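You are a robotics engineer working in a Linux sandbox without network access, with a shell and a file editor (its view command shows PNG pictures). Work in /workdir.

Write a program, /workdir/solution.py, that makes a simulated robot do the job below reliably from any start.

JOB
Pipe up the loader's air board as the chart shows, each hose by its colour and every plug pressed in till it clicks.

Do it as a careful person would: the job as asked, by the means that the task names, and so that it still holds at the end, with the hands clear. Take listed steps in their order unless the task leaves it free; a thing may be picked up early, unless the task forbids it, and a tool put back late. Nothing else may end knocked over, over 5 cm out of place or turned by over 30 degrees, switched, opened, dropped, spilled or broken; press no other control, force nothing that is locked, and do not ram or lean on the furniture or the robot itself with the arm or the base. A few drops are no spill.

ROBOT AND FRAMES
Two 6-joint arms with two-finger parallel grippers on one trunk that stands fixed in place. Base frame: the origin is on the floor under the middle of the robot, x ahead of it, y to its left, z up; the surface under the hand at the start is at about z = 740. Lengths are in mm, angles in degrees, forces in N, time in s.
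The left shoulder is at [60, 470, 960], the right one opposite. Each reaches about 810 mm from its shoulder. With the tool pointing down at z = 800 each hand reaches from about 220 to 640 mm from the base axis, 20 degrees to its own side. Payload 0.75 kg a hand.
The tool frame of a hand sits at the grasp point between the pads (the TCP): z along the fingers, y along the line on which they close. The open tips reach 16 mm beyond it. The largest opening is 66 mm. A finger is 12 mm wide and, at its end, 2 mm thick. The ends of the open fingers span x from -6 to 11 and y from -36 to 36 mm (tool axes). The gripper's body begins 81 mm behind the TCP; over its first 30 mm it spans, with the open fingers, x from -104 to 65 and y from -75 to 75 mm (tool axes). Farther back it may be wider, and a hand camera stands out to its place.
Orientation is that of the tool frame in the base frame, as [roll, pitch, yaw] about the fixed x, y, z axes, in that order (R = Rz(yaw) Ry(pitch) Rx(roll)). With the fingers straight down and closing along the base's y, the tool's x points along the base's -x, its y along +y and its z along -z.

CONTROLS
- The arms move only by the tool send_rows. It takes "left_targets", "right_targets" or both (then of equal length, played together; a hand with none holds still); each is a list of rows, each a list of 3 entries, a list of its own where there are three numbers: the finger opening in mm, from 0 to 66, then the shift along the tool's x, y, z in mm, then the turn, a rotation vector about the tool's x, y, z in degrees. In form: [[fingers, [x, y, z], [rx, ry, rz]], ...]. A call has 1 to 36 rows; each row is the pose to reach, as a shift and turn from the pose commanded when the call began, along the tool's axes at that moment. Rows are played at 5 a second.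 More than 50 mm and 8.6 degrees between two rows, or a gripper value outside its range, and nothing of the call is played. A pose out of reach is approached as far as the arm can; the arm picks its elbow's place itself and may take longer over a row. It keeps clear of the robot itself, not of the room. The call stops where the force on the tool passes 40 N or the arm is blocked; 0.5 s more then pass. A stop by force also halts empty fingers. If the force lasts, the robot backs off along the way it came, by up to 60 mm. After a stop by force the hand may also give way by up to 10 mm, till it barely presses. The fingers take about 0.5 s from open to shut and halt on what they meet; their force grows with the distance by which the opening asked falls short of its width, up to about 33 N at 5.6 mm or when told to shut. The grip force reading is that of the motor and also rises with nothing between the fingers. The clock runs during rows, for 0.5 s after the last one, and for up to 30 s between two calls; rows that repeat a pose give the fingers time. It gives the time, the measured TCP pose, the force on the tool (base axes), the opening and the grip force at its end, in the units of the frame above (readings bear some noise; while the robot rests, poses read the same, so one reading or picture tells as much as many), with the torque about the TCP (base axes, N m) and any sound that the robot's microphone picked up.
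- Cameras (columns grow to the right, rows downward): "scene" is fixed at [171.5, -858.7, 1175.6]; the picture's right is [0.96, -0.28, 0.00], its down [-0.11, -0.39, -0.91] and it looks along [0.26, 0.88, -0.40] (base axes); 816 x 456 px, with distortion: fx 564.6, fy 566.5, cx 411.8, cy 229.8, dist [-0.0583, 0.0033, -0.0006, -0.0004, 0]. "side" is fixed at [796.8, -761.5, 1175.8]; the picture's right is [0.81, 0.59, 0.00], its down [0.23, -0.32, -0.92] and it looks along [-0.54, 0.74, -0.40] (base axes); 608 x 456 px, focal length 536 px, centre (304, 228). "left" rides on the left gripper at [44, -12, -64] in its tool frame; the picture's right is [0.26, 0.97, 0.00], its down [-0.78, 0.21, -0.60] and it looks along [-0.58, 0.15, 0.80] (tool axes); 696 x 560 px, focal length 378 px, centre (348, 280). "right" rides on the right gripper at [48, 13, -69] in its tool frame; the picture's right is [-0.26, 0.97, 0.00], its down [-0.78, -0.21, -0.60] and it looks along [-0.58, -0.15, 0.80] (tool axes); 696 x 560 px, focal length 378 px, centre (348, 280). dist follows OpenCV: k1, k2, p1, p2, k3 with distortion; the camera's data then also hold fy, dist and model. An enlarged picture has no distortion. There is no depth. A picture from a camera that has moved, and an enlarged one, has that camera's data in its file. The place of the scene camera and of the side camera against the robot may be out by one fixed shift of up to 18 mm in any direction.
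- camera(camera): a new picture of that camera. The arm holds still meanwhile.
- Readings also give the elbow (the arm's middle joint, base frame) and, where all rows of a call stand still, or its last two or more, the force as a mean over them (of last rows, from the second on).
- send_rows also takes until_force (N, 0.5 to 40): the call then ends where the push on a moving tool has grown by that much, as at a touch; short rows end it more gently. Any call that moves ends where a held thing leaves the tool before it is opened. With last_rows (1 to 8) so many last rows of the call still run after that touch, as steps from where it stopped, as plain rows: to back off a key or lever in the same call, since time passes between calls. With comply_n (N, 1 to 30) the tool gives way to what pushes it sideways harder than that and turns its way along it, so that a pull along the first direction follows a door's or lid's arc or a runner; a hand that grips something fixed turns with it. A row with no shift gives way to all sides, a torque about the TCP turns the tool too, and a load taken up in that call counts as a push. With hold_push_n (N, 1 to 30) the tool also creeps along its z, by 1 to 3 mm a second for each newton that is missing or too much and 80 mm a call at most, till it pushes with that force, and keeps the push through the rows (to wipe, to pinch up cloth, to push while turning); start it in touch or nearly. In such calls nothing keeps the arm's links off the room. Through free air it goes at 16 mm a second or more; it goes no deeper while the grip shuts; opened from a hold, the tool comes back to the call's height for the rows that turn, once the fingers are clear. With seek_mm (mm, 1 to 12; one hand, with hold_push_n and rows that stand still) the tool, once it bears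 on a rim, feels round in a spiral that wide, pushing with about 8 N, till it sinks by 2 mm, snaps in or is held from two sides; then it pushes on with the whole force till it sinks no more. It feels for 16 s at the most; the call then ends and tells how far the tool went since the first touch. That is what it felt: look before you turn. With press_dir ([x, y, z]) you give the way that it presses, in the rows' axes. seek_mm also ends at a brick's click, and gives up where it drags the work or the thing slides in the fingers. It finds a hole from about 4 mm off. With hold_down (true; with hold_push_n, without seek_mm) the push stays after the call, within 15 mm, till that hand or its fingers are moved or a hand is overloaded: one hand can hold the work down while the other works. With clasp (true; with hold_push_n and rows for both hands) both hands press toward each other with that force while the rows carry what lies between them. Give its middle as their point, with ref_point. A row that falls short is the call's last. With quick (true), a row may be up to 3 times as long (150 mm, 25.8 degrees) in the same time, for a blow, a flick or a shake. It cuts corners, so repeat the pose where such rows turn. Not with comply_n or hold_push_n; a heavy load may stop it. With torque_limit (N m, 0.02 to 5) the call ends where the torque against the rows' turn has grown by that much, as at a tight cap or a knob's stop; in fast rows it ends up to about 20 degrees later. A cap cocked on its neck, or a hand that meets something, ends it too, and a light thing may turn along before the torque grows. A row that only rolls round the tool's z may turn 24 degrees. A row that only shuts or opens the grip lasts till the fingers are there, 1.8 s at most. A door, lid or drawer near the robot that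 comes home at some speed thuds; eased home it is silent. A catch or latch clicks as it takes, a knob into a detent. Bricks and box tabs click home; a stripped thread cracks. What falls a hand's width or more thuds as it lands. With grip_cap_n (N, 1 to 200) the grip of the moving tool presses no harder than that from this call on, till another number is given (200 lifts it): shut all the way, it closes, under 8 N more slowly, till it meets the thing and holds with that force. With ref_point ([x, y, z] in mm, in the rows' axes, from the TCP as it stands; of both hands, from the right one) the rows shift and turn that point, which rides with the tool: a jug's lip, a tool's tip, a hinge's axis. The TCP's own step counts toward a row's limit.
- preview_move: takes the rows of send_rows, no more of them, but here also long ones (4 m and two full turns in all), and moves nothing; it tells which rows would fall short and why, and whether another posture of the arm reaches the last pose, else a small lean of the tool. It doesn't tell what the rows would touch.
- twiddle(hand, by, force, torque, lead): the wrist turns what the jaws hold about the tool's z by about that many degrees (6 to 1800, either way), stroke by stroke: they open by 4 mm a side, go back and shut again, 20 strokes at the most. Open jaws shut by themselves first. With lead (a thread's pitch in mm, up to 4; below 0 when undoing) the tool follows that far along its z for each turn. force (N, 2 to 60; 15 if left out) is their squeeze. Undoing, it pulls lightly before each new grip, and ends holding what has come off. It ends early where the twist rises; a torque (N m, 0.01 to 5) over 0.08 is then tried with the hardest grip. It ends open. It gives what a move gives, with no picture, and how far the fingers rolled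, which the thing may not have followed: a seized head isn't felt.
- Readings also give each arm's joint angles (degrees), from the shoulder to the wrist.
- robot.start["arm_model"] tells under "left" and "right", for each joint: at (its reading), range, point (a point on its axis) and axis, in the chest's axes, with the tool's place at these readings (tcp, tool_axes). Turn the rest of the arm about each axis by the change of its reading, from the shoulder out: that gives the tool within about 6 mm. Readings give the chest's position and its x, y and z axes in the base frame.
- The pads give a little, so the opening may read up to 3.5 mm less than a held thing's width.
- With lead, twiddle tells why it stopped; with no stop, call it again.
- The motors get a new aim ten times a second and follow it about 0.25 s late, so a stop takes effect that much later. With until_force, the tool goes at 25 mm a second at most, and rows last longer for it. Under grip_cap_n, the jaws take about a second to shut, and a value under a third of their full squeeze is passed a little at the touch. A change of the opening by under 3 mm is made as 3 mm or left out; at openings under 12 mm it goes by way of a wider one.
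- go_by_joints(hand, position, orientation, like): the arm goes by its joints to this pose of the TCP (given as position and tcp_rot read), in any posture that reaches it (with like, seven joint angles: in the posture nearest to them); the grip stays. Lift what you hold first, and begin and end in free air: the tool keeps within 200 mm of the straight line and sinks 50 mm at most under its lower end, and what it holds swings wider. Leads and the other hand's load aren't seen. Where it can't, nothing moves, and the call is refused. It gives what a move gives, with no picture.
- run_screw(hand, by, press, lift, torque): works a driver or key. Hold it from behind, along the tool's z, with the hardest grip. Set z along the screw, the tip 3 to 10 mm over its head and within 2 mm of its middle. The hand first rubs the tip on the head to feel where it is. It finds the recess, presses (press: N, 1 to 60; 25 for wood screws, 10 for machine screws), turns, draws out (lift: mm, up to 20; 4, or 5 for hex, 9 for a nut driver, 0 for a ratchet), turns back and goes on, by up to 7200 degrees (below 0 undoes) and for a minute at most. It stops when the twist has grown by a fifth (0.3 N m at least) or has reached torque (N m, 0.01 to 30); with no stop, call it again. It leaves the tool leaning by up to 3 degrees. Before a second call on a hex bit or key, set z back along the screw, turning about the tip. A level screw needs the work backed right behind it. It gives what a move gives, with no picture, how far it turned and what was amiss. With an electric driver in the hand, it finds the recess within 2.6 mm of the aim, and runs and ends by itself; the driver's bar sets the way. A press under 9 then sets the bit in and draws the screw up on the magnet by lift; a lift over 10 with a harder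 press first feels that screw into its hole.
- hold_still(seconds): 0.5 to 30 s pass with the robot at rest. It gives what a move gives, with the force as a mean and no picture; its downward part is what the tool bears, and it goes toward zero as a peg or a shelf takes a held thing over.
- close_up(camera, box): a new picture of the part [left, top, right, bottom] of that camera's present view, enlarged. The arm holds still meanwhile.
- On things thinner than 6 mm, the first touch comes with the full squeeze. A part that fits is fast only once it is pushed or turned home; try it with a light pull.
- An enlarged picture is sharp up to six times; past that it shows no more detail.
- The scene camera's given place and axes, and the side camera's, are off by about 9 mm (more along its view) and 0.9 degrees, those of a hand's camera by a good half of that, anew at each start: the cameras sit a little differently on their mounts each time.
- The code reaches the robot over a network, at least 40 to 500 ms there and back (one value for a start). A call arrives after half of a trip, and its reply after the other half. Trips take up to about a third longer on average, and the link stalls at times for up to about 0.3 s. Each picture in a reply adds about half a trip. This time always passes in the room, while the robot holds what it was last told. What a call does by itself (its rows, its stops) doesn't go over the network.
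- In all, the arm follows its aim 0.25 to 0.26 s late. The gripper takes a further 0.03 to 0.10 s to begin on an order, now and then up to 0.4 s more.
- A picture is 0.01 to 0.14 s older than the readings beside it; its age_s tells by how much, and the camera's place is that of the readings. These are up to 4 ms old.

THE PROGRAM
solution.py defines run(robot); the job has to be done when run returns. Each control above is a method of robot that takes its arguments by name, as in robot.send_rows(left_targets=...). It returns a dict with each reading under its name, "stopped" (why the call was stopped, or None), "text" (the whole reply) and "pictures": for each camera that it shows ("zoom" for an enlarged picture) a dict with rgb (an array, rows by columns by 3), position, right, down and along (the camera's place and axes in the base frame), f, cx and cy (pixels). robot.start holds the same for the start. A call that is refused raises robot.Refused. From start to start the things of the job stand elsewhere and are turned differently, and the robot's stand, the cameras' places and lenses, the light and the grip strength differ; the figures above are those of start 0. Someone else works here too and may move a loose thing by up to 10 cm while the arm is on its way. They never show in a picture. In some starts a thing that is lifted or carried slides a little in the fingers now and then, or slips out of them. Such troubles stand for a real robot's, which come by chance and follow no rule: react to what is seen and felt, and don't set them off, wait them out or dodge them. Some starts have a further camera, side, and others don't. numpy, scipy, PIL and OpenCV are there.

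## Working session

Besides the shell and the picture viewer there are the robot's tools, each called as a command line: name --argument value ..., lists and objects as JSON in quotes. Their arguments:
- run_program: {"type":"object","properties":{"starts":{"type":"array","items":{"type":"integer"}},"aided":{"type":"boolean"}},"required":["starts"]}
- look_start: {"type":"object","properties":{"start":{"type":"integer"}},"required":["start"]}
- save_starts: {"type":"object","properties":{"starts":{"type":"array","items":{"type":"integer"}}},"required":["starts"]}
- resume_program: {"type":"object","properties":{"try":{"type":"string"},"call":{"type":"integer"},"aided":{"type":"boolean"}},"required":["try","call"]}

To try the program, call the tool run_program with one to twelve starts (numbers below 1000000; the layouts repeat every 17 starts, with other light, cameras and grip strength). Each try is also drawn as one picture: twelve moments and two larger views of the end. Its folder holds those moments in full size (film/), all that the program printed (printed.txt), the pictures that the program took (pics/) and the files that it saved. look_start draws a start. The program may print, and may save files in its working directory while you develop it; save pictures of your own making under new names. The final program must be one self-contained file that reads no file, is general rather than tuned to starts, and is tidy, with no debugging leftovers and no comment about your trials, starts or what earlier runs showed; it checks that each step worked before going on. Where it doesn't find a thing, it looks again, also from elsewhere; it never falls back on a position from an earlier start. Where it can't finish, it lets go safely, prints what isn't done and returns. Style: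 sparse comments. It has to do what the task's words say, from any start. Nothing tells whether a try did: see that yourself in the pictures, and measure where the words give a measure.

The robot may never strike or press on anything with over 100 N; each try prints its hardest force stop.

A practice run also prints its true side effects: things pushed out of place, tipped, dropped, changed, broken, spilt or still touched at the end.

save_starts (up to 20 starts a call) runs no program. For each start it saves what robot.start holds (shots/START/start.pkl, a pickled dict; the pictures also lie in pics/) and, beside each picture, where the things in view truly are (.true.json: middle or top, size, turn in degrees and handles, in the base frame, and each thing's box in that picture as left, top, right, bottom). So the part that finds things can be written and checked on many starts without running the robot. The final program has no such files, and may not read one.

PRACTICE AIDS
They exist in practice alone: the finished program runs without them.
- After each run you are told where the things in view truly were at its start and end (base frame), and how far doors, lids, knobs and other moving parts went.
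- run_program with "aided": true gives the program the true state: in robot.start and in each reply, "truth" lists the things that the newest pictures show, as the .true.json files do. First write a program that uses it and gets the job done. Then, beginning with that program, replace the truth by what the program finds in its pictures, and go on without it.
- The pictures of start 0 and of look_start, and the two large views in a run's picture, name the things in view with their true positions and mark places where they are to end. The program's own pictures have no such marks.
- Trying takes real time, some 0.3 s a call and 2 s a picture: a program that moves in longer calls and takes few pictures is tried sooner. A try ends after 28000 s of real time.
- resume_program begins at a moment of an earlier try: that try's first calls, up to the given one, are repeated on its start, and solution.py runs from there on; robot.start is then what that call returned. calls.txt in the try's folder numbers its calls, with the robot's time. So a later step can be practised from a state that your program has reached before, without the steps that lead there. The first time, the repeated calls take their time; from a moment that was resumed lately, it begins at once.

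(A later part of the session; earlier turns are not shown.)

View /workdir/tmp/a.png

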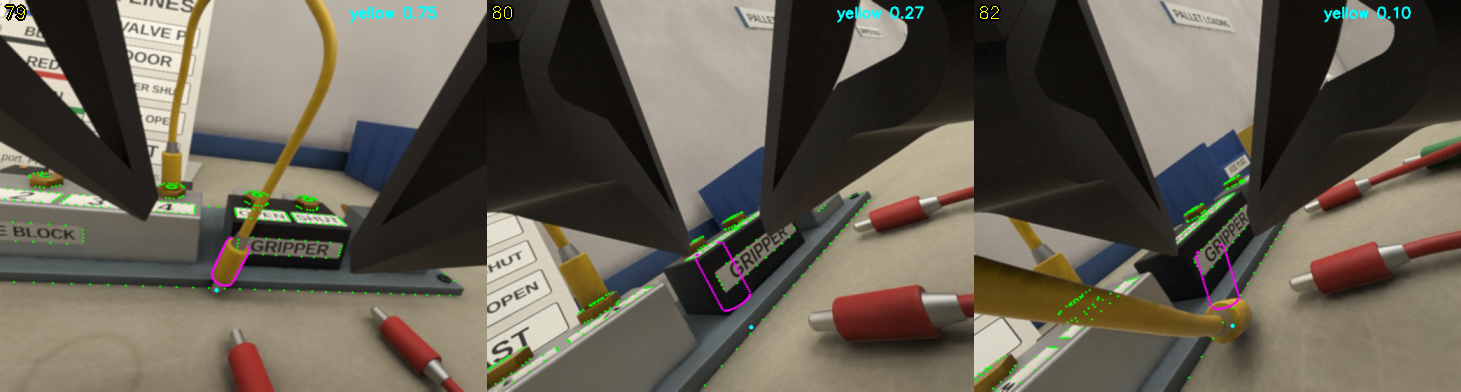

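```bash
cd /workdir && wc -l src/*.py && cat src/a_geom.py src/b_view.py src/c_board.py
```

```text
   69 src/a_geom.py
   91 src/b_view.py
  129 src/c_board.py
  186 src/d_plug.py
  290 src/e_arm.py
  176 src/f_room.py
   95 src/g_eyes.py
  105 src/h_plan.py
  184 src/i_job.py
   14 src/x_fric.py
 1339 total
"""Pipe up the loader's air board: five coloured hoses, ten push-in plugs.

The board serves as a target from which each hand camera finds its true pose.
A plug is gripped at a slant, stood upright by a roll of the wrist, brought over
its port by sight and pressed in till it clicks.  Units: mm, degrees, N.
"""
from collections import namedtuple
from contextlib import suppress
from functools import lru_cache

import cv2
import numpy as np
from scipy.optimize import least_squares
from scipy.spatial.transform import Rotation

inv = np.linalg.inv
norm = np.linalg.norm
EX, EY, EZ = np.eye(3)


def rot(vector):
    return cv2.Rodrigues(np.radians(np.asarray(vector, float)))[0]


def rotvec(R):
    return Rotation.from_matrix(R).as_rotvec(degrees=True)


def pose(R, p):
    T = np.eye(4)
    T[:3, :3], T[:3, 3] = R, p
    return T


def nudge(x):
    """The pose of a shift x[:3] and a turn x[3:]."""
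    return pose(rot(x[3:6]), x[:3])


def gap(A, B):
    """Shift and turn from pose A to pose B, in A's axes."""
    D = inv(A) @ B
    return np.r_[D[:3, 3], rotvec(D[:3, :3])]


def shifted(T, by):
    return pose(T[:3, :3], T[:3, 3] + by)


def carry(T, points):
    return np.asarray(points, float) @ T[:3, :3].T + T[:3, 3]


def unit(v):
    return v / (norm(v, axis=-1, keepdims=True) + 1e-12)


def angle(a, b):
    return np.degrees(np.arccos(np.clip(unit(a) @ unit(b), -1, 1)))


def turn_onto(a, b):
    """The least turn that takes direction a to direction b."""
    return rot(unit(np.cross(a, b)) * angle(a, b))


def across(axis):
    u = unit(np.cross(axis, EZ if abs(axis[2]) < 0.8 else EX))
    return u, np.cross(axis, u)
from a_geom import *  #DEV


class View:
    """A picture and the pose of its camera."""

    def __init__(self, picture, T, gain=1.0):
        self.rgb = cv2.GaussianBlur((picture["rgb"] * gain).astype(np.float32), (0, 0), 0.8)
        self.f = picture["f"]
        self.centre = np.array([picture["cx"], picture["cy"]]) - 0.5
        self.T = T
        self.free = np.ones(self.rgb.shape[:2], np.uint8)

    @property
    def eye(self):
        return self.T[:3, 3]

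    def project(self, points, T=None):
        T = self.T if T is None else T
        local = (points - T[:3, 3]) @ T[:3, :3]
        return self.centre + self.f * local[..., :2] / np.maximum(local[..., 2:], 1.0)

    def rays(self, pixels):
        xy = (np.asarray(pixels, float) - self.centre) / self.f
        return xy @ self.T[:3, :2].T + self.T[:3, 2]

    def on_level(self, pixels, z):
        rays = self.rays(pixels)
        return self.eye + rays * (z - self.eye[2]) / np.minimum(rays[..., 2:], -1e-3)

    def depth(self, points):
        return (points - self.eye) @ self.T[:3, 2]

    def sees(self, pixels):
        return sample(self.free, pixels, cv2.INTER_NEAREST) > 0

    def fill(self, mask, corners, value):
        """Paint the outline of a convex solid."""
        corners = corners[self.depth(corners) > 2]
        if len(corners) > 2:
            hull = cv2.convexHull(np.clip(self.project(corners), -3e4, 3e4).round().astype(np.int32))
            cv2.fillConvexPoly(mask, hull, value)


def sample(image, pixels, how=cv2.INTER_LINEAR):
    grid = pixels.reshape(len(pixels), -1, 2).astype(np.float32)
    return cv2.remap(image, grid, None, how).reshape(pixels.shape[:-1] + image.shape[2:])


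def edge_peaks(view, pixels, normals, tints, reach):
    """Offsets and strengths of the steps along each normal at which its tint falls."""
    steps = np.arange(-reach - 2, reach + 3)
    lines = pixels[:, None] + normals[:, None] * steps[:, None]
    colours = sample(view.rgb, lines)
    signal = np.einsum("nkc,nc->nk", colours, tints)
    light = colours.mean(2)
    fall = signal[:, :-2] - signal[:, 2:]
    a, b, c = fall[:, :-2], fall[:, 1:-1], fall[:, 2:]
    free = view.sees(lines)
    contrast = b / (light[:, 2:-2] + 25)
    peak = (b > a) & (b >= c) & (contrast > 0.03) & free[:, :-4] & free[:, 4:]
    offsets = steps[2:-2] + np.clip(0.5 * (c - a) / np.maximum(2 * b - a - c, 1e-6), -0.5, 0.5)
    return offsets, peak * contrast ** 2 / (contrast ** 2 + 0.1 ** 2)


def fit_outline(view, outline, x, spread, reaches, x_prior=None):
    """Move the parameters x till a model's outline lies on the picture's edges.

    outline(x) gives (draw, normals, tints); draw(x) gives the outline's pixels.
    Returns x, its information matrix and, for each outline point, how well it
    met an edge (nan where it is hidden).
    """
    x = np.array(x, float)
    x_prior = x.copy() if x_prior is None else x_prior
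    prior = np.diag(1 / np.square(spread, dtype=float))
    for reach in reaches:
        draw, normals, tints = outline(x)
        if len(normals) < 8:
            return x, 0 * prior, np.zeros(1)
        pixels = draw(x)
        J = np.stack([((draw(x + d) - pixels) * normals).sum(1) for d in np.eye(len(x)) * 1e-3], 1) * 1e3
        offsets, strength = edge_peaks(view, pixels, normals, tints, reach)
        rows, dx = np.arange(len(pixels)), np.zeros(len(x))
        for width in np.maximum(reach * np.array([0.7, 0.5, 0.35, 0.25, 0.2]), 0.7):
            merit = strength / (1 + ((offsets - (J @ dx)[:, None]) / width) ** 2 / 2) ** 2
            best = merit.argmax(1)
            weight = merit[rows, best] / max(1.0, width) ** 2
            info = J.T @ (J * weight[:, None])
            dx = np.linalg.solve(info + prior, J.T @ (weight * offsets[rows, best]) + prior @ (x_prior - x))
        x += dx
    return x, info, np.where(view.sees(pixels), merit[rows, best], np.nan)
from b_view import *  #DEV

# All work is done in the board's frame: origin on top of valve port 2,
# x away from the robot, y to the left along the row of ports, z up.
PORTS = {"OUT": 270, "DOOR": 175, "P": 90, "1": 45, "2": 0, "3": -45, "4": -90,
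         "OPEN": -160, "SHUT": -205, "BLAST": -280}
CHART = {"blue": ("OUT", "P"), "black": ("DOOR", "1"), "red": ("SHUT", "2"),
         "green": ("OPEN", "3"), "yellow": ("BLAST", "4")}
PORT_Y = np.array(list(PORTS.values()), float)
TABLE = -51.7
BLOCKS = [(270, 30, 27), (175, 30, 27), (0, 115, 40), (-182.5, 45, 40), (-280, 27.5, 24.5)]  # y, half width, half sign
SOLIDS = np.array([[(-40, y - w, -60), (15, y + w, -6)] for y, w, _ in BLOCKS]
                  + [[(15, y0, -60), (x1, y1, z1)] for y0, y1, x1, z1 in
                     [(248, 292, 66, -9), (160, 190, 78, -12), (-105, 60, 64, -10),
                      (-213, -152, 66, -15), (-290, -270, 70, -15)]]
                  + [[(-55, -330, -60), (75, 330, -44)]], float)
LIGHT = np.ones(3) / 3
WARM = np.array([0.6, 0.2, -0.8])


def port_top(name):
    return EY * PORTS[name]


def board_edges():
    """Samples of the board's edges: point, tangent, outward, seen from, tint inside."""
    edges = []

    def line(middle, half, outward, facing, tint, count):
        for t in np.linspace(-1, 1, count + 2)[1:-1]:
            edges.append([middle + half * t, unit(half), outward, facing, tint])

    def label(middle, along, up, facing):
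        for s in (-1, 1):
            line(middle + s * up, along, s * unit(up), facing, LIGHT, 7)
            line(middle + s * along, up, s * unit(along), facing, LIGHT, 4)

    for top in np.outer(PORT_Y, EY):
        for a in range(0, 360, 30):
            out, tangent, _ = rot(EZ * a).T
            line(top + out * 3.7 + EZ * 0.4, tangent, out, EZ, -LIGHT, 1)
            if a % 60 == 0:
                line(top + out * 9.55, tangent * 5.5, out, -out, WARM, 3)
                line(top + out * 9.55 - EZ * 5.7, tangent * 5.5, out, out, WARM, 3)
        label(top + [-27, 0, -5.7], EY * 20.1, EX * 9.1, EZ)
    for y, _, half in BLOCKS:
        label(np.array([-40.3, y, -25.2]), EY * half, EZ * 6.8, -EX)
    for out, half, count in ((EX * 65, EY * 330, 60), (EY * 330, EX * 65, 12)):
        for s in (-1, 1):
            for z, facing in ((-44.6, -s), (TABLE, s)):
                line(s * out + [10, 0, z], half, s * unit(out), facing * unit(out), -WARM - LIGHT / 2, count)
    return np.array(edges)


EDGES = board_edges()


def behind_board(eye, points):
    way = (eye - points)[:, None] + 1e-9
    a = (SOLIDS[:-1, 0] + 0.6 - points[:, None]) / way
    b = (SOLIDS[:-1, 1] - 0.6 - points[:, None]) / way
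    return (np.maximum(np.minimum(a, b).max(2), 0) < np.maximum(a, b).min(2)).any(1)


def box_distance(points, boxes):
    """Distance of each point from the nearest box; below zero inside it."""
    out = np.maximum(boxes[:, 0] - points[:, None], points[:, None] - boxes[:, 1])
    return (norm(np.maximum(out, 0), axis=2) + np.minimum(out.max(2), 0)).min(1)


def image_normals(view, points, tangents, outward, T=None):
    pixels = view.project(points, T)
    normals = unit(view.project(points + tangents * 0.1, T) - pixels)[:, ::-1] * [1, -1]
    return normals * np.sign(((view.project(points + outward * 0.1, T) - pixels) * normals).sum(1))[:, None]


def track_board(view, guess, doubt):
    """The camera's pose from the board's edges: pose, information, share of edges met."""
    def outline(x):
        T = guess @ nudge(x)
        sight = T[:3, 3] - EDGES[:, 0]
        edges = EDGES[((sight * EDGES[:, 3]).sum(1) > 0) & (sight @ T[:3, 2] < -20)
                      & view.sees(view.project(EDGES[:, 0], T))]
        edges = edges[~behind_board(T[:3, 3], edges[:, 0])]
        points, tangents, outward, _, tints = edges.transpose(1, 0, 2)
        view.dots = view.project(points, T)  #DEV
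        return (lambda y: view.project(points, guess @ nudge(y)),
                image_normals(view, points, tangents, outward, T), tints)

    reaches = (20, 12, 8, 5, 3) if doubt > 2 else (12, 7, 4, 3)
    x, info, met = fit_outline(view, outline, np.zeros(6), np.repeat([doubt, doubt / 3], 3), reaches)
    seen = np.isfinite(met)
    return guess @ nudge(x), info, met[seen].mean() if seen.sum() >= 25 else 0.0


def port_spots(view):
    """Pixels of the bores: holes in brass-coloured patches."""
    r, g, b = cv2.split(view.rgb / (view.rgb.sum(2, keepdims=True) + 30))
    brass = ((r - b > 0.2) & (g - b > 0.12)).astype(np.uint8)
    contours, tree = cv2.findContours(brass, cv2.RETR_CCOMP, cv2.CHAIN_APPROX_NONE)
    areas = [cv2.contourArea(c) for c in contours]
    return np.array([c[:, 0].mean(0) for i, c in enumerate(contours) if tree[0, i, 3] >= 0
                     and areas[i] > 15 and 0.08 < areas[i] / areas[tree[0, i, 3]] < 0.55]).reshape(-1, 2)


def board_guesses(view, least, off_by):
    """Camera poses under which the bores in view match the pattern of ports."""
    pixels = port_spots(view)
    spots = view.on_level(pixels, 0)[:, :2]
    matches = {}
    for a, b in np.argwhere(spots[:, None, 1] - spots[:, 1] > np.abs(spots[:, None, 0] - spots[:, 0])):
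        span = PORT_Y[:, None] - PORT_Y
        for i, j in np.argwhere(np.abs(span / norm(spots[a] - spots[b]) - 1) < 0.18):
            if norm(spots[a] - [0, PORT_Y[i]]) < off_by:
                row = spots[a] + np.outer(span[i] / span[i, j], spots[b] - spots[a])
                miss = norm(spots[:, None] - row, axis=2)
                pairs = tuple(map(tuple, np.argwhere(miss < 7)))
                if len(pairs) >= least:
                    matches[pairs] = max(matches.get(pairs, 0), (1 - miss[miss < 7] / 14).sum())
    guesses = []
    for pairs in sorted(matches, key=matches.get, reverse=True)[:3]:
        spot, port = np.array(pairs).T

        def misfit(x):
            drawn = view.project(np.outer(PORT_Y[port], EY), nudge(x) @ view.T)
            return np.r_[(drawn - pixels[spot]).ravel(), x / [off_by, off_by, 15, 3, 3, off_by / 8]]

        guesses.append(nudge(least_squares(misfit, np.zeros(6)).x) @ view.T)
    return guesses
```

```bash
cd /workdir && cat src/d_plug.py src/e_arm.py
```

```text
from c_board import *  #DEV

RADIUS, HALF, ROUNDING = 7.5, 14.0, 1.0  # a plug's coloured sleeve
STEM, HOSE = 13.0, 290.0
TINTS = {"red": [1, -0.7, -0.3], "green": [-0.9, 1, -0.1], "blue": [-0.8, -0.2, 1],
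         "yellow": [0.2, 0.7, -1], "black": -LIGHT}
HUES = {"red": (2, 16, 0.45), "yellow": (48, 12, 0.55), "green": (132, 35, 0.33), "blue": (219, 20, 0.42)}


class Plug:
    """The middle of a sleeve and the direction of its stem."""

    def __init__(self, colour, centre, axis, score=0.0):
        self.colour, self.centre, self.axis, self.score = colour, centre, unit(axis), score

    @property
    def tip(self):
        return self.centre + self.axis * (HALF + STEM)

    @property
    def lying(self):
        return abs(self.axis[2]) < 0.35

    def carried(self, T):
        return Plug(self.colour, carry(T, self.centre), T[:3, :3] @ self.axis, self.score)

    def __repr__(self):  #DEV
        return f"<{self.colour} {self.centre.round(1)} {(self.axis * 100).round().astype(int)} {self.score:.2f}>"  #DEV


def colour_mask(view, colour, darkness=0.42):
    hue, saturation, value = cv2.split(cv2.cvtColor(view.rgb, cv2.COLOR_RGB2HSV))
    if colour == "black":
        mask = (value < darkness * np.percentile(value[::4, ::4], 85)) & (saturation * value < 0.25 * value + 6)
    else:
        middle, width, least = HUES[colour]
        mask = (np.abs((hue - middle + 180) % 360 - 180) < width) & (saturation > least) & (saturation * value > 16)
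    return cv2.morphologyEx(mask.astype(np.uint8), cv2.MORPH_CLOSE, np.ones((3, 3))) & view.free


def sleeve_outline(plug, eye):
    """Points on a sleeve's silhouette, their tangents, outward normals and part numbers."""
    axis, sight = plug.axis, eye - plug.centre
    toward = sight - axis * (sight @ axis)
    near, side = unit(toward), unit(np.cross(axis, toward))
    limb = np.arccos(min(RADIUS / norm(toward), 1))
    radius, half = RADIUS - ROUNDING, HALF - ROUNDING
    rows, parts = [], []
    for s in (-1, 1):
        out = near * np.cos(limb) + s * side * np.sin(limb)
        rows += [(plug.centre + axis * t + out * RADIUS, axis, out) for t in np.linspace(-half, half, 24)]
        parts += [s] * 24
        face_seen = s * (sight @ axis) > half
        for a in np.linspace(-1.25, 1.25, 21):
            if face_seen and abs(radius * np.sin(a)) < (3.8 if s > 0 else 5.3):
                continue
            spoke = near * np.cos(a) * (-1 if face_seen else 1) + side * np.sin(a)
            point, tangent = plug.centre + s * half * axis + radius * spoke, np.cross(axis, spoke)
            out = unit(np.cross(tangent, eye - point))
            out *= np.sign(out @ (point - plug.centre))
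            rows.append((point + out * ROUNDING, tangent, out))
            parts.append(2 * s)
    return *np.array(rows).transpose(1, 0, 2), np.array(parts)


def fit_plug(view, guess, shift, turn, reach):
    """Fit a sleeve to its outline; shift, turn and reach say how far off the guess may be."""
    swings = np.array(across(guess.axis))
    parts = []

    def move(x):
        R = rot(x[3:] @ swings)
        return pose(R, guess.centre + x[:3] - R @ guess.centre)

    def outline(x):
        points, tangents, outward, part = sleeve_outline(guess.carried(move(x)), view.eye)
        shown = ~behind_board(view.eye, points + unit(view.eye - points) * 6)
        points, parts[:] = points[shown], part[shown]
        if not shown.any():
            return None, [], None
        own = carry(inv(move(x)), points)
        normals = image_normals(view, points, tangents[shown], outward[shown])
        shading = 0.45 * normals * (np.abs(part[shown]) == 1)[:, None]  # dim flanks look a little narrower
        light = sample(view.rgb, view.project(points - 2.5 * outward[shown])) @ LIGHT
        shade = np.clip((75 - light) / 60, 0, 0.7) * (guess.colour != "black")  # in shadow darkness outdoes colour
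        return (lambda y: view.project(carry(move(y), own)) - shading, normals,
                TINTS[guess.colour] - np.outer(shade, LIGHT))

    first = np.clip(reach * view.f / max(view.depth(guess.centre), 30), 4, 60)
    reaches = np.geomspace(first, 3, 5).round().astype(int)
    x, _, met = fit_outline(view, outline, np.zeros(5), np.r_[shift * np.ones(3), turn * np.ones(2)], reaches)
    plug = guess.carried(move(x))
    plug.score = 0.0
    if np.isfinite(met).sum() > 25:
        shares = [met[np.isfinite(met) & np.equal(parts, k)] for k in (-2, -1, 1, 2)]
        plug.score = np.mean([share.mean() for share in shares if len(share) > 3])
    view.plugs = [(plug.colour, plug.centre, plug.axis, plug.score)]  #DEV
    return plug


def share(view, mask, plug, stations, sideways=(0,)):
    """The part of these places on a plug's axis that lies in the mask; nan if they are hidden."""
    side = unit(np.cross(plug.axis, view.eye - plug.centre))
    points = np.array([plug.centre + plug.axis * t + side * s for t in stations for s in sideways])
    pixels = view.project(points)
    seen = view.sees(pixels)
    return sample(mask, pixels, cv2.INTER_NEAREST)[seen].mean() if seen.any() else np.nan


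def crowding(view, plug):
    """How much other hoses take of the room beside a lying plug."""
    others = np.max([colour_mask(view, colour, 0.3) for colour in CHART if colour != plug.colour], 0)
    return np.nan_to_num(share(view, others, plug, range(-20, 7, 3), (-18, -15, -12, -9, 9, 12, 15, 18)))


def thick_patches(mask):
    """Middle, direction and half width of the patches that are thicker than what joins them."""
    depth = cv2.distanceTransform(np.pad(mask, 1), cv2.DIST_L2, 5)[1:-1, 1:-1]
    left = depth * (depth >= cv2.dilate(depth, np.ones((9, 9))))
    for _ in range(25):
        _, half, _, (u, v) = cv2.minMaxLoc(left)
        if half < 5:
            return
        labels = cv2.connectedComponents((depth > 0.68 * half).astype(np.uint8))[1]
        core = labels == labels[v, u]
        left[core] = 0
        pixels = np.argwhere(core)[:, ::-1]
        spread, axes = np.linalg.eigh(np.cov(pixels.T))
        if depth[core].max() <= half and np.sqrt(12 * spread[1]) < 4.5 * half:
            yield pixels.mean(0), axes[:, 1], half


def sleeve_at(view, colour, pixel, way, half):
    """The sleeve that best explains a patch: one lying on the table, else one in any pose."""
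    ray = view.rays(pixel)
    centre = view.eye + ray * RADIUS * view.f / half
    if not TABLE - 0.25 * norm(centre - view.eye) < centre[2] < 130 or centre[0] > 150:
        return None
    fits = []
    flat, ahead = view.on_level([pixel, pixel + way], TABLE + RADIUS)
    if norm(flat - centre) < 0.25 * norm(flat - view.eye):
        fits.append(fit_plug(view, Plug(colour, flat, ahead - flat), np.array([5, 5, 0.7]), np.array([2, 15]), 4))
        if fits[0].score > 0.7:
            return fits[0]
        fits[0].score *= 1.15
    square = unit(unit(view.rays(pixel + way)) - unit(ray))
    for lean in (-0.8, 0, 0.8):
        fits.append(fit_plug(view, Plug(colour, centre, square + lean * unit(ray)), 20, 25, 4))
    fits = [p for p in fits if p.centre[2] > TABLE - 3 and box_distance(p.centre[None], SOLIDS)[0] > -2]
    return max(fits, key=lambda p: p.score, default=None)


def has_hose(view, mask, plug):
    """How surely a steel ferrule and then a hose follow behind the sleeve."""
    hose = share(view, cv2.dilate(mask, np.ones((3, 3))), plug, np.arange(-25, -34, -2), (-1, 1))
    if angle(plug.axis, view.eye - plug.centre) > 50 and share(view, mask, plug, (-18, -19, -20), (-2, 0, 2)) > 0.7:
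        return 0.0
    return 0.45 if np.isnan(hose) else hose


def find_plugs(view, colour):
    """The plugs of one colour in a picture, best first."""
    plugs = []
    for darkness in (0.42, 0.3, 0.2) if colour == "black" else (0,):
        mask = colour_mask(view, colour, darkness)
        for patch in thick_patches(mask):
            plug = sleeve_at(view, colour, *patch)
            if (plug is None or plug.score < 0.55
                    or not share(view, mask, plug, (-10, -3, 3, 10), (-5, 0, 5)) > 0.7
                    or share(view, mask, plug, (-10, -3, 3, 10), (-10, 10)) > 0.6
                    or share(view, mask, plug, (-23, 23), (-6.5, 6.5)) > 0.55):
                continue
            turned = Plug(colour, plug.centre, -plug.axis, plug.score)
            plug = max(plug, turned, key=lambda p: has_hose(view, mask, p) - 0.6 * p.axis[2])
            if has_hose(view, mask, plug) > 0.4:
                plugs.append(plug)
    view.plugs = view.found = getattr(view, "found", []) + [(p.colour, p.centre, p.axis, p.score) for p in distinct(plugs)]  #DEV
    return distinct(plugs)


def distinct(plugs):
    kept = []
    for plug in sorted(plugs, key=lambda p: -p.score):
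        if all(norm(plug.centre - other.centre) > 14 for other in kept):
            kept.append(plug)
    return kept
from d_plug import *  #DEV
import pickle, time  #DEV
LOG, KLOG = [], []  #DEV
def dbg(*a): print(*a, file=open("dbg.txt", "a"))  #DEV
def save_log(): pickle.dump(KLOG, open("k.pkl", "wb")); pickle.dump([l[:-1] + ({k: v for k, v in l[-1].items() if k not in ("rgb", "free")},) for l in LOG], open("log.pkl", "wb"))  #DEV
class Counted:  #DEV
    n = 0  #DEV
    def __init__(self, r): self.r, self.start, self.Refused = r, r.start, r.Refused  #DEV
    def __getattr__(self, k):  #DEV
        def call(**kw):  #DEV
            Counted.n += 1; return getattr(self.r, k)(**kw)  #DEV
        return call  #DEV
def checkpoint(job):  #DEV
    strip = lambda o: {k: v for k, v in o.__dict__.items() if k not in ("robot", "arms", "last_seen")}  #DEV
    pickle.dump((strip(job), [strip(a) for a in job.arms], {c: (job.arms.index(v[0]),) + v[1:] for c, v in job.last_seen.items()}), open(f"cp{Counted.n}.pkl", "wb")); dbg("checkpoint", Counted.n)  #DEV
def restore(Job, robot, file=None):  #DEV
    if not file and robot.start["clock"] == 0: return None  #DEV
    job = Job.__new__(Job); job.arms = []; file = file or open("/workdir/resume.txt").read().strip(); Counted.n = int(file.split("cp")[-1][:-4])  #DEV
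    d, arms, seen = pickle.load(open(file, "rb")); job.__dict__.update(d)  #DEV
    for a in arms: job.arms.append(Arm.__new__(Arm)); job.arms[-1].__dict__.update(a, robot=robot)  #DEV
    job.last_seen = {c: (job.arms[v[0]],) + v[1:] for c, v in seen.items()}  #DEV
    return job  #DEV
np.set_printoptions(precision=1, suppress=True, linewidth=200)  #DEV

UPPER_ARM, FOREARM, HAND = np.array([59.55, 0, 300]), 300.0, 199.8
JOINT_STEP = np.array([5, 4, 4, 6, 5, 6])  # in a row
STIFFNESS = np.array([3.0, 4.8, 4.3, 2.5, 2.4, 1.0])  # N m for each degree
# Sections of a finger: z, x from, x to, and its inner and outer face from the pad.
FINGER = [[(16, -2.5, 7.5, 0, 2), (-40, -23, 20, 6, 24)],
          [(-40, -23, 20, 6, 24), (-47, -25, 27.5, 7, 24), (-53, -25, 28, 7, 26), (-81, -15, 17, 9, 24)]]
BENCH_COLOUR = np.array([165, 155, 132])
WIDE, OPEN, NARROW = 66, 28, 21
GRIP_POINT = np.array([2.5, 0, 11.5])  # where a held plug's axis crosses the pads


class Failed(Exception):
    """A step did not work out."""


def finger_solids(opening):
    return [np.array([(x, s * (opening / 2 + y), z) for z, x0, x1, y0, y1 in sections
                      for x in (x0, x1) for y in (y0, y1)]) for s in (-1, 1) for sections in FINGER]


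def picture_pose(picture):
    axes = np.array([picture["right"], picture["down"], picture["along"]]).T
    return pose(Rotation.from_matrix(axes).as_matrix(), picture["position"])


class Arm:
    """One arm with its camera.  It learns the errors of its readings from views of the board."""

    def __init__(self, robot, side):
        self.robot, self.side = robot, side
        self.sign = 1 if side == "right" else -1
        self.shoulder = np.add(robot.start["arm_model"][side]["point"][1], robot.start["chest position"])
        self.low, self.high = np.delete(robot.start["arm_model"][side]["range"], 2, 0).T
        self.read(robot.start)
        self.command = self.reading
        self.grip = self.opening
        # How far each joint trails its command while its reading falls or rises.
        self.slack = np.array([[-0.2, -1.3, -0.45, -0.3, -0.3, -0.2], [0.2, 0.6, 0.4, 0.3, 0.3, 0.2]])
        self.mount = inv(self.reading) @ picture_pose(robot.start["pictures"][side])
        self.base = pose(np.eye(3), [-540, 0, TABLE - 740])
        self.errors = np.zeros(18)  # of the base, the joints' zeros and the tool
        self.fixes = []
        self.touch_up, self.fixed_at = np.zeros(6), self.q
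        self.gain = 1.0

    def read(self, reply):
        turn = Rotation.from_euler("xyz", reply[self.side + "_tcp_rot"], degrees=True)
        self.reading = pose(turn.as_matrix(), reply[self.side + "_position"])
        self.opening = reply[self.side + "_opening"]
        self.force = np.array(reply.get(self.side + "_mean force", reply[self.side + "_wrist_force"]))
        coarse = np.delete(reply[self.side + "_joint angles"], 2)
        self.q = least_squares(lambda q: np.r_[gap(self.reading, self.forward(q)), (q - coarse) / 4], coarse).x

    def forward(self, q):
        R = rot(EZ * self.sign * q[0]) @ rot(EY * q[1])
        elbow = self.shoulder + R @ UPPER_ARM
        R = R @ rot(EY * (q[2] - 90))
        wrist = elbow + R[:, 0] * FOREARM
        R = R @ rot(EX * self.sign * q[3]) @ rot(EY * q[4]) @ rot(EX * self.sign * q[5]) @ rot(EY * 90)
        return pose(R, wrist + R[:, 2] * HAND)

    def inverse(self, T):
        """Both wrist postures that reach a pose; none if it is too far."""
        wrist = T[:3, 3] - T[:3, 2] * HAND - self.shoulder
        far, upper, crank = norm(wrist), norm(UPPER_ARM), np.arctan2(UPPER_ARM[0], UPPER_ARM[2])
        if not 100 < far < upper + FOREARM - 0.5:
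            return []
        yaw, lift, bend = np.degrees([
            np.arctan2(wrist[1], wrist[0]),
            np.arccos(wrist[2] / far) - np.arccos((upper ** 2 + far ** 2 - FOREARM ** 2) / (2 * upper * far)) - crank,
            np.arccos((far ** 2 - upper ** 2 - FOREARM ** 2) / (2 * upper * FOREARM)) + crank])
        R = (rot(EZ * yaw) @ rot(EY * (lift + bend - 90))).T @ T[:3, :3] @ rot(EY * -90)
        return [np.r_[self.sign * yaw, lift, bend, np.degrees([
            self.sign * np.arctan2(s * R[1, 0], -s * R[2, 0]), s * np.arccos(np.clip(R[0, 0], -1, 1)),
            self.sign * np.arctan2(s * R[0, 1], s * R[0, 2])])] for s in (1, -1)]

    def model(self, q, errors=None):
        """The tool's true pose on the board at joint readings q."""
        e = self.errors if errors is None else errors
        return nudge(e[:6]) @ self.base @ self.forward(q + e[6:12]) @ nudge(e[12:])

    def postures(self, T, margin=2):
        """The joint readings at which the tool truly has the pose T."""
        e = self.errors
        found = [(q - e[6:12] + 180) % 360 - 180
                 for q in self.inverse(inv(nudge(e[:6]) @ self.base) @ T @ inv(nudge(e[12:])))]
        return [q for q in found if (q > self.low + margin).all() and (q < self.high - margin).all()]

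    @property
    def correction(self):
        """What the last view showed beyond the model; it fades as the arm moves on."""
        return nudge(self.touch_up * np.exp(-(norm(self.q - self.fixed_at) / 40) ** 2))

    @property
    def tool(self):
        return self.model(self.q) @ self.correction

    def send(self, commands, **options):
        """Play commanded poses as rows and keep track of the command."""
        for first in range(0, len(commands), 36):
            batch = commands[first:first + 36]
            rows = [[float(self.grip), d[:3].tolist(), d[3:].tolist()] for d in (gap(self.command, T) for T in batch)]
            reply = self.robot.send_rows(**{self.side + "_targets": rows}, **options)
            self.read(reply)
            self.command = self.reading if reply["stopped"] else batch[-1]
            KLOG.append((self.side, self.q, self.command, self.force, reply[self.side + "_moment"], reply["stopped"]))  #DEV
            extra = {k: v for k, v in reply.items() if not k.startswith(("left", "right", "chest", "text", "clock", "truth", "pictures", "stopped in", "stops")) and v}  #DEV
            if "click" in reply["text"] or "sound" in reply["text"]: extra["T"] = [l for l in reply["text"].split("\n") if "click" in l or "sound" in l]  #DEV
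            if extra: dbg("   reply", reply["clock"], extra, self.force)  #DEV
            if reply["stopped"]:
                break
        return reply

    def follow(self, path, rest=0, **options):
        """Pass through joint readings, leading each joint by as much as it trails."""
        lead = min(self.inverse(self.command) or [self.q], key=lambda q: norm(q - self.q)) - self.q
        if np.abs(lead).max() > 20:
            lead = self.slack.mean(0)
        heading, last, commands = np.zeros(6), self.q, [self.command]
        for q in path:
            moves = np.abs(q - last) > 0.03
            heading, last = np.where(moves, np.sign(q - last), heading), np.where(moves, q, last)
            lead = np.where(moves, np.where(heading < 0, *self.slack), lead)
            step = gap(commands[-1], self.forward(q + lead))
            count = int(max(norm(step[:3]) / 45, norm(step[3:]) / 7.8)) + 1
            commands += [commands[-1] @ nudge(step * (k + 1) / count) for k in range(count)]
        reply = self.send(commands[1:] + commands[-1:] * rest, **options)
        if not reply["stopped"] and not options:
            self.slack += 0.7 * np.clip(path[-1] - self.q, -0.4, 0.4) * [heading < 0, heading > 0]
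        if rest != 1: dbg("   follow", reply["clock"], len(commands) - 1, heading.astype(int), ((self.q - path[-1]) * 100).astype(int), (self.model(self.q) - self.model(path[-1]))[:3, 3])  #DEV
        return reply

    def solve(self, T, q):
        """The readings near q that give a pose; at a straight wrist the turn gives way to the place."""
        def misfit(p):
            at = self.model(p)
            return np.r_[carry(at, GRIP_POINT) - carry(T, GRIP_POINT), gap(T, at)[3:], 0.06 * (p - q)]

        low, high = self.low + 2, self.high - 2
        fit = least_squares(misfit, np.clip(q, low + 0.01, high - 0.01), bounds=(low, high), ftol=1e-4)
        if norm(fit.fun[:3]) > 1 or norm(fit.fun[3:6]) > 10:
            raise Failed("a place is out of reach")
        return fit.x

    def line(self, T, step=20, within=5):
        """Go straight to a pose, step mm a row, and correct till the tool is within so many mm."""
        for _ in range(3):
            start, path = self.model(self.q), [self.q]
            way = gap(start, T @ inv(self.correction))
            count = int(max(norm(way[:3]) / step, norm(way[3:]) / min(step / 2, 5))) + 1
            for k in range(count):
                path.append(self.solve(start @ nudge(way * (k + 1) / count), path[-1]))
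            if self.follow(path[1:], 2)["stopped"]:
                raise Failed("a move was stopped")
            if norm(carry(self.tool, GRIP_POINT) - carry(T, GRIP_POINT)) < within:
                break

    def press(self, T, point, forces):
        """Aim at a pose and bend each soft joint so far that a point of the tool bears straight down."""
        q = self.solve(T @ inv(self.correction), self.q)
        heights = [carry(self.model(p), point)[2] / 1000 for p in [q, *(q + 0.1 * np.eye(6))]]
        give = (heights[0] - np.array(heights[1:])) / np.radians(0.1) / STIFFNESS
        lead = self.slack.mean(0) + np.ptp(self.slack, axis=0) / 2 * np.tanh((q - self.q) / 0.15)
        return self.send([self.forward(q + lead + give * force) for force in forces])

    def swing(self, *postures):
        """Go through free air by the joints."""
        for q in postures:
            count = int(np.abs((q - self.q) / JOINT_STEP).max()) + 2
            ease = (1 - np.cos(np.linspace(0, np.pi, count + 1)[1:, None])) / 2
            if self.follow(self.q + (q - self.q) * ease, 1)["stopped"]:
                raise Failed("a move was stopped")
            dbg("   swing", self.side, q, self.q - q)  #DEV
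            if np.abs(self.q - q).max() > 25:
                self.change_posture(q)

    def change_posture(self, q):
        T = self.forward(q)
        dbg("!! change_posture")  #DEV
        try:
            reply = self.robot.go_by_joints(
                hand=self.side, position=T[:3, 3].tolist(), like=np.insert(q, 2, 0).tolist(),
                orientation=Rotation.from_matrix(T[:3, :3]).as_euler("xyz", degrees=True).tolist())
        except self.robot.Refused:
            raise Failed("the arm cannot take up a posture") from None
        self.read(reply)
        self.command = self.reading if reply["stopped"] else T
        if reply["stopped"]:
            raise Failed("a move was stopped")

    def fingers(self, opening):
        if opening != self.grip:
            self.grip = opening
            self.send([self.command] * 4)

    def view_of(self, picture):
        view = View(picture, self.tool @ self.mount, self.gain)
        for solid in finger_solids(self.opening):
            view.fill(view.free, carry(self.tool, solid), 0)
        view.free = cv2.erode(view.free, np.ones((int(view.f / 50),) * 2))
        LOG.append((self.side, cv2.imencode(".jpg", np.asarray(picture["rgb"], np.uint8), [1, 97, cv2.IMWRITE_JPEG_SAMPLING_FACTOR, cv2.IMWRITE_JPEG_SAMPLING_FACTOR_444])[1], view.f, view.centre, self.gain, self.opening, self.mount.copy(), self.q, view.__dict__))  #DEV
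        if len(LOG) > 12: LOG[-12] = LOG[-12][:-1] + ({k: v for k, v in LOG[-12][-1].items() if k not in ("rgb", "free")},)  #DEV
        view.n = len(LOG) - 1  #DEV
        return view

    def picture(self):
        reply = self.robot.camera(camera=self.side)
        self.truth = reply.get("truth")  #DEV
        return reply["pictures"][self.side]

    def enlarge(self, view, point, span):
        """An enlarged view, span mm high, around a point of the view just taken."""
        size = np.array(view.free.shape[::-1])
        half = size / 2 * np.clip(span * view.f / view.depth(point) / size[1], 1 / 6, 0.9)
        middle = np.clip(view.project(point), half, size - half)
        box = np.r_[middle - half, middle + half].round().astype(int).tolist()
        return self.view_of(self.robot.close_up(camera=self.side, box=box)["pictures"]["zoom"])

    def learn(self, view, T, info):
        """Take the camera pose T, found from the board, into the model of the arm."""
        cover = 2 * inv(info + 1e-4 * np.eye(6))
        play = np.diag(np.repeat([0.5, 0.15], 3) ** 2)
        fix = self.q, T, np.linalg.cholesky(inv(cover + play)).T
        self.fixes = [f for f in self.fixes if norm(f[0] - self.q) > 12] + [fix]
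        spread = np.r_[40, 40, 20, 1, 1, 5, [2.5] * 6, 1.2, 1.2, 1.2, 0.7, 0.7, 0.7]

        def misfit(e):
            return np.concatenate([W @ gap(seen, self.model(q, e) @ self.mount) for q, seen, W in self.fixes]
                                  + [e / spread])

        self.errors = least_squares(misfit, self.errors, loss="soft_l1", f_scale=2, x_scale=spread,
                                    max_nfev=12 if len(self.fixes) < 8 else 2).x
        rest = gap(self.model(self.q) @ self.mount, T)
        kept = nudge(play @ np.linalg.solve(play + cover, rest))
        self.touch_up, self.fixed_at = gap(np.eye(4), self.mount @ kept @ inv(self.mount)), self.q
        view.T = self.tool @ self.mount

    def look(self):
        """A new view; where it shows the board, the arm's model learns from it."""
        view = self.view_of(self.picture())
        T, info, met = track_board(view, view.T, 1.5)
        dbg("   look", view.n, self.side, "met %.2f" % met, gap(view.T, T))  #DEV
        view.fixed = met > 0.45
        if view.fixed:
            self.learn(view, T, info)
        return view

    def find_mount(self, pictures):
        """Place the camera by the tips of the open fingers, which are dark in all pictures."""
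        greys = [cv2.GaussianBlur(p["rgb"].mean(2), (0, 0), 0.8) for p in pictures]
        dark = np.all([grey < 0.5 * np.percentile(grey, 80) for grey in greys], 0)
        labels = cv2.connectedComponents(dark.astype(np.uint8))[1]
        pixels = np.argwhere(dark & (np.bincount(labels.ravel())[labels] > 5000))[:, ::-1]
        view = View(pictures[0], self.mount)
        planes, sums = np.zeros((3, 3)), np.zeros(3)
        for s in (-1, 1):
            tip = np.array([7.5, s * self.opening / 2, 16])
            near = pixels[norm(pixels - view.project(tip), axis=1) < 90]
            if not len(near):
                raise Failed("the fingertips are not seen")
            outward = unit(view.project(tip + [1, -0.9 * s, 0]) - view.project(tip))
            ray = unit(view.rays(near[(near @ outward).argmax()] + outward * 1.5))
            plane = np.eye(3) - np.outer(ray, ray)
            planes, sums = planes + plane, sums + plane @ tip
        self.mount = pose(self.mount[:3, :3], np.linalg.solve(planes, sums))
        dbg("mount", self.side, view.eye, self.mount[:3, 3], "miss", norm(plane @ (tip - self.mount[:3, 3])))  #DEV
```

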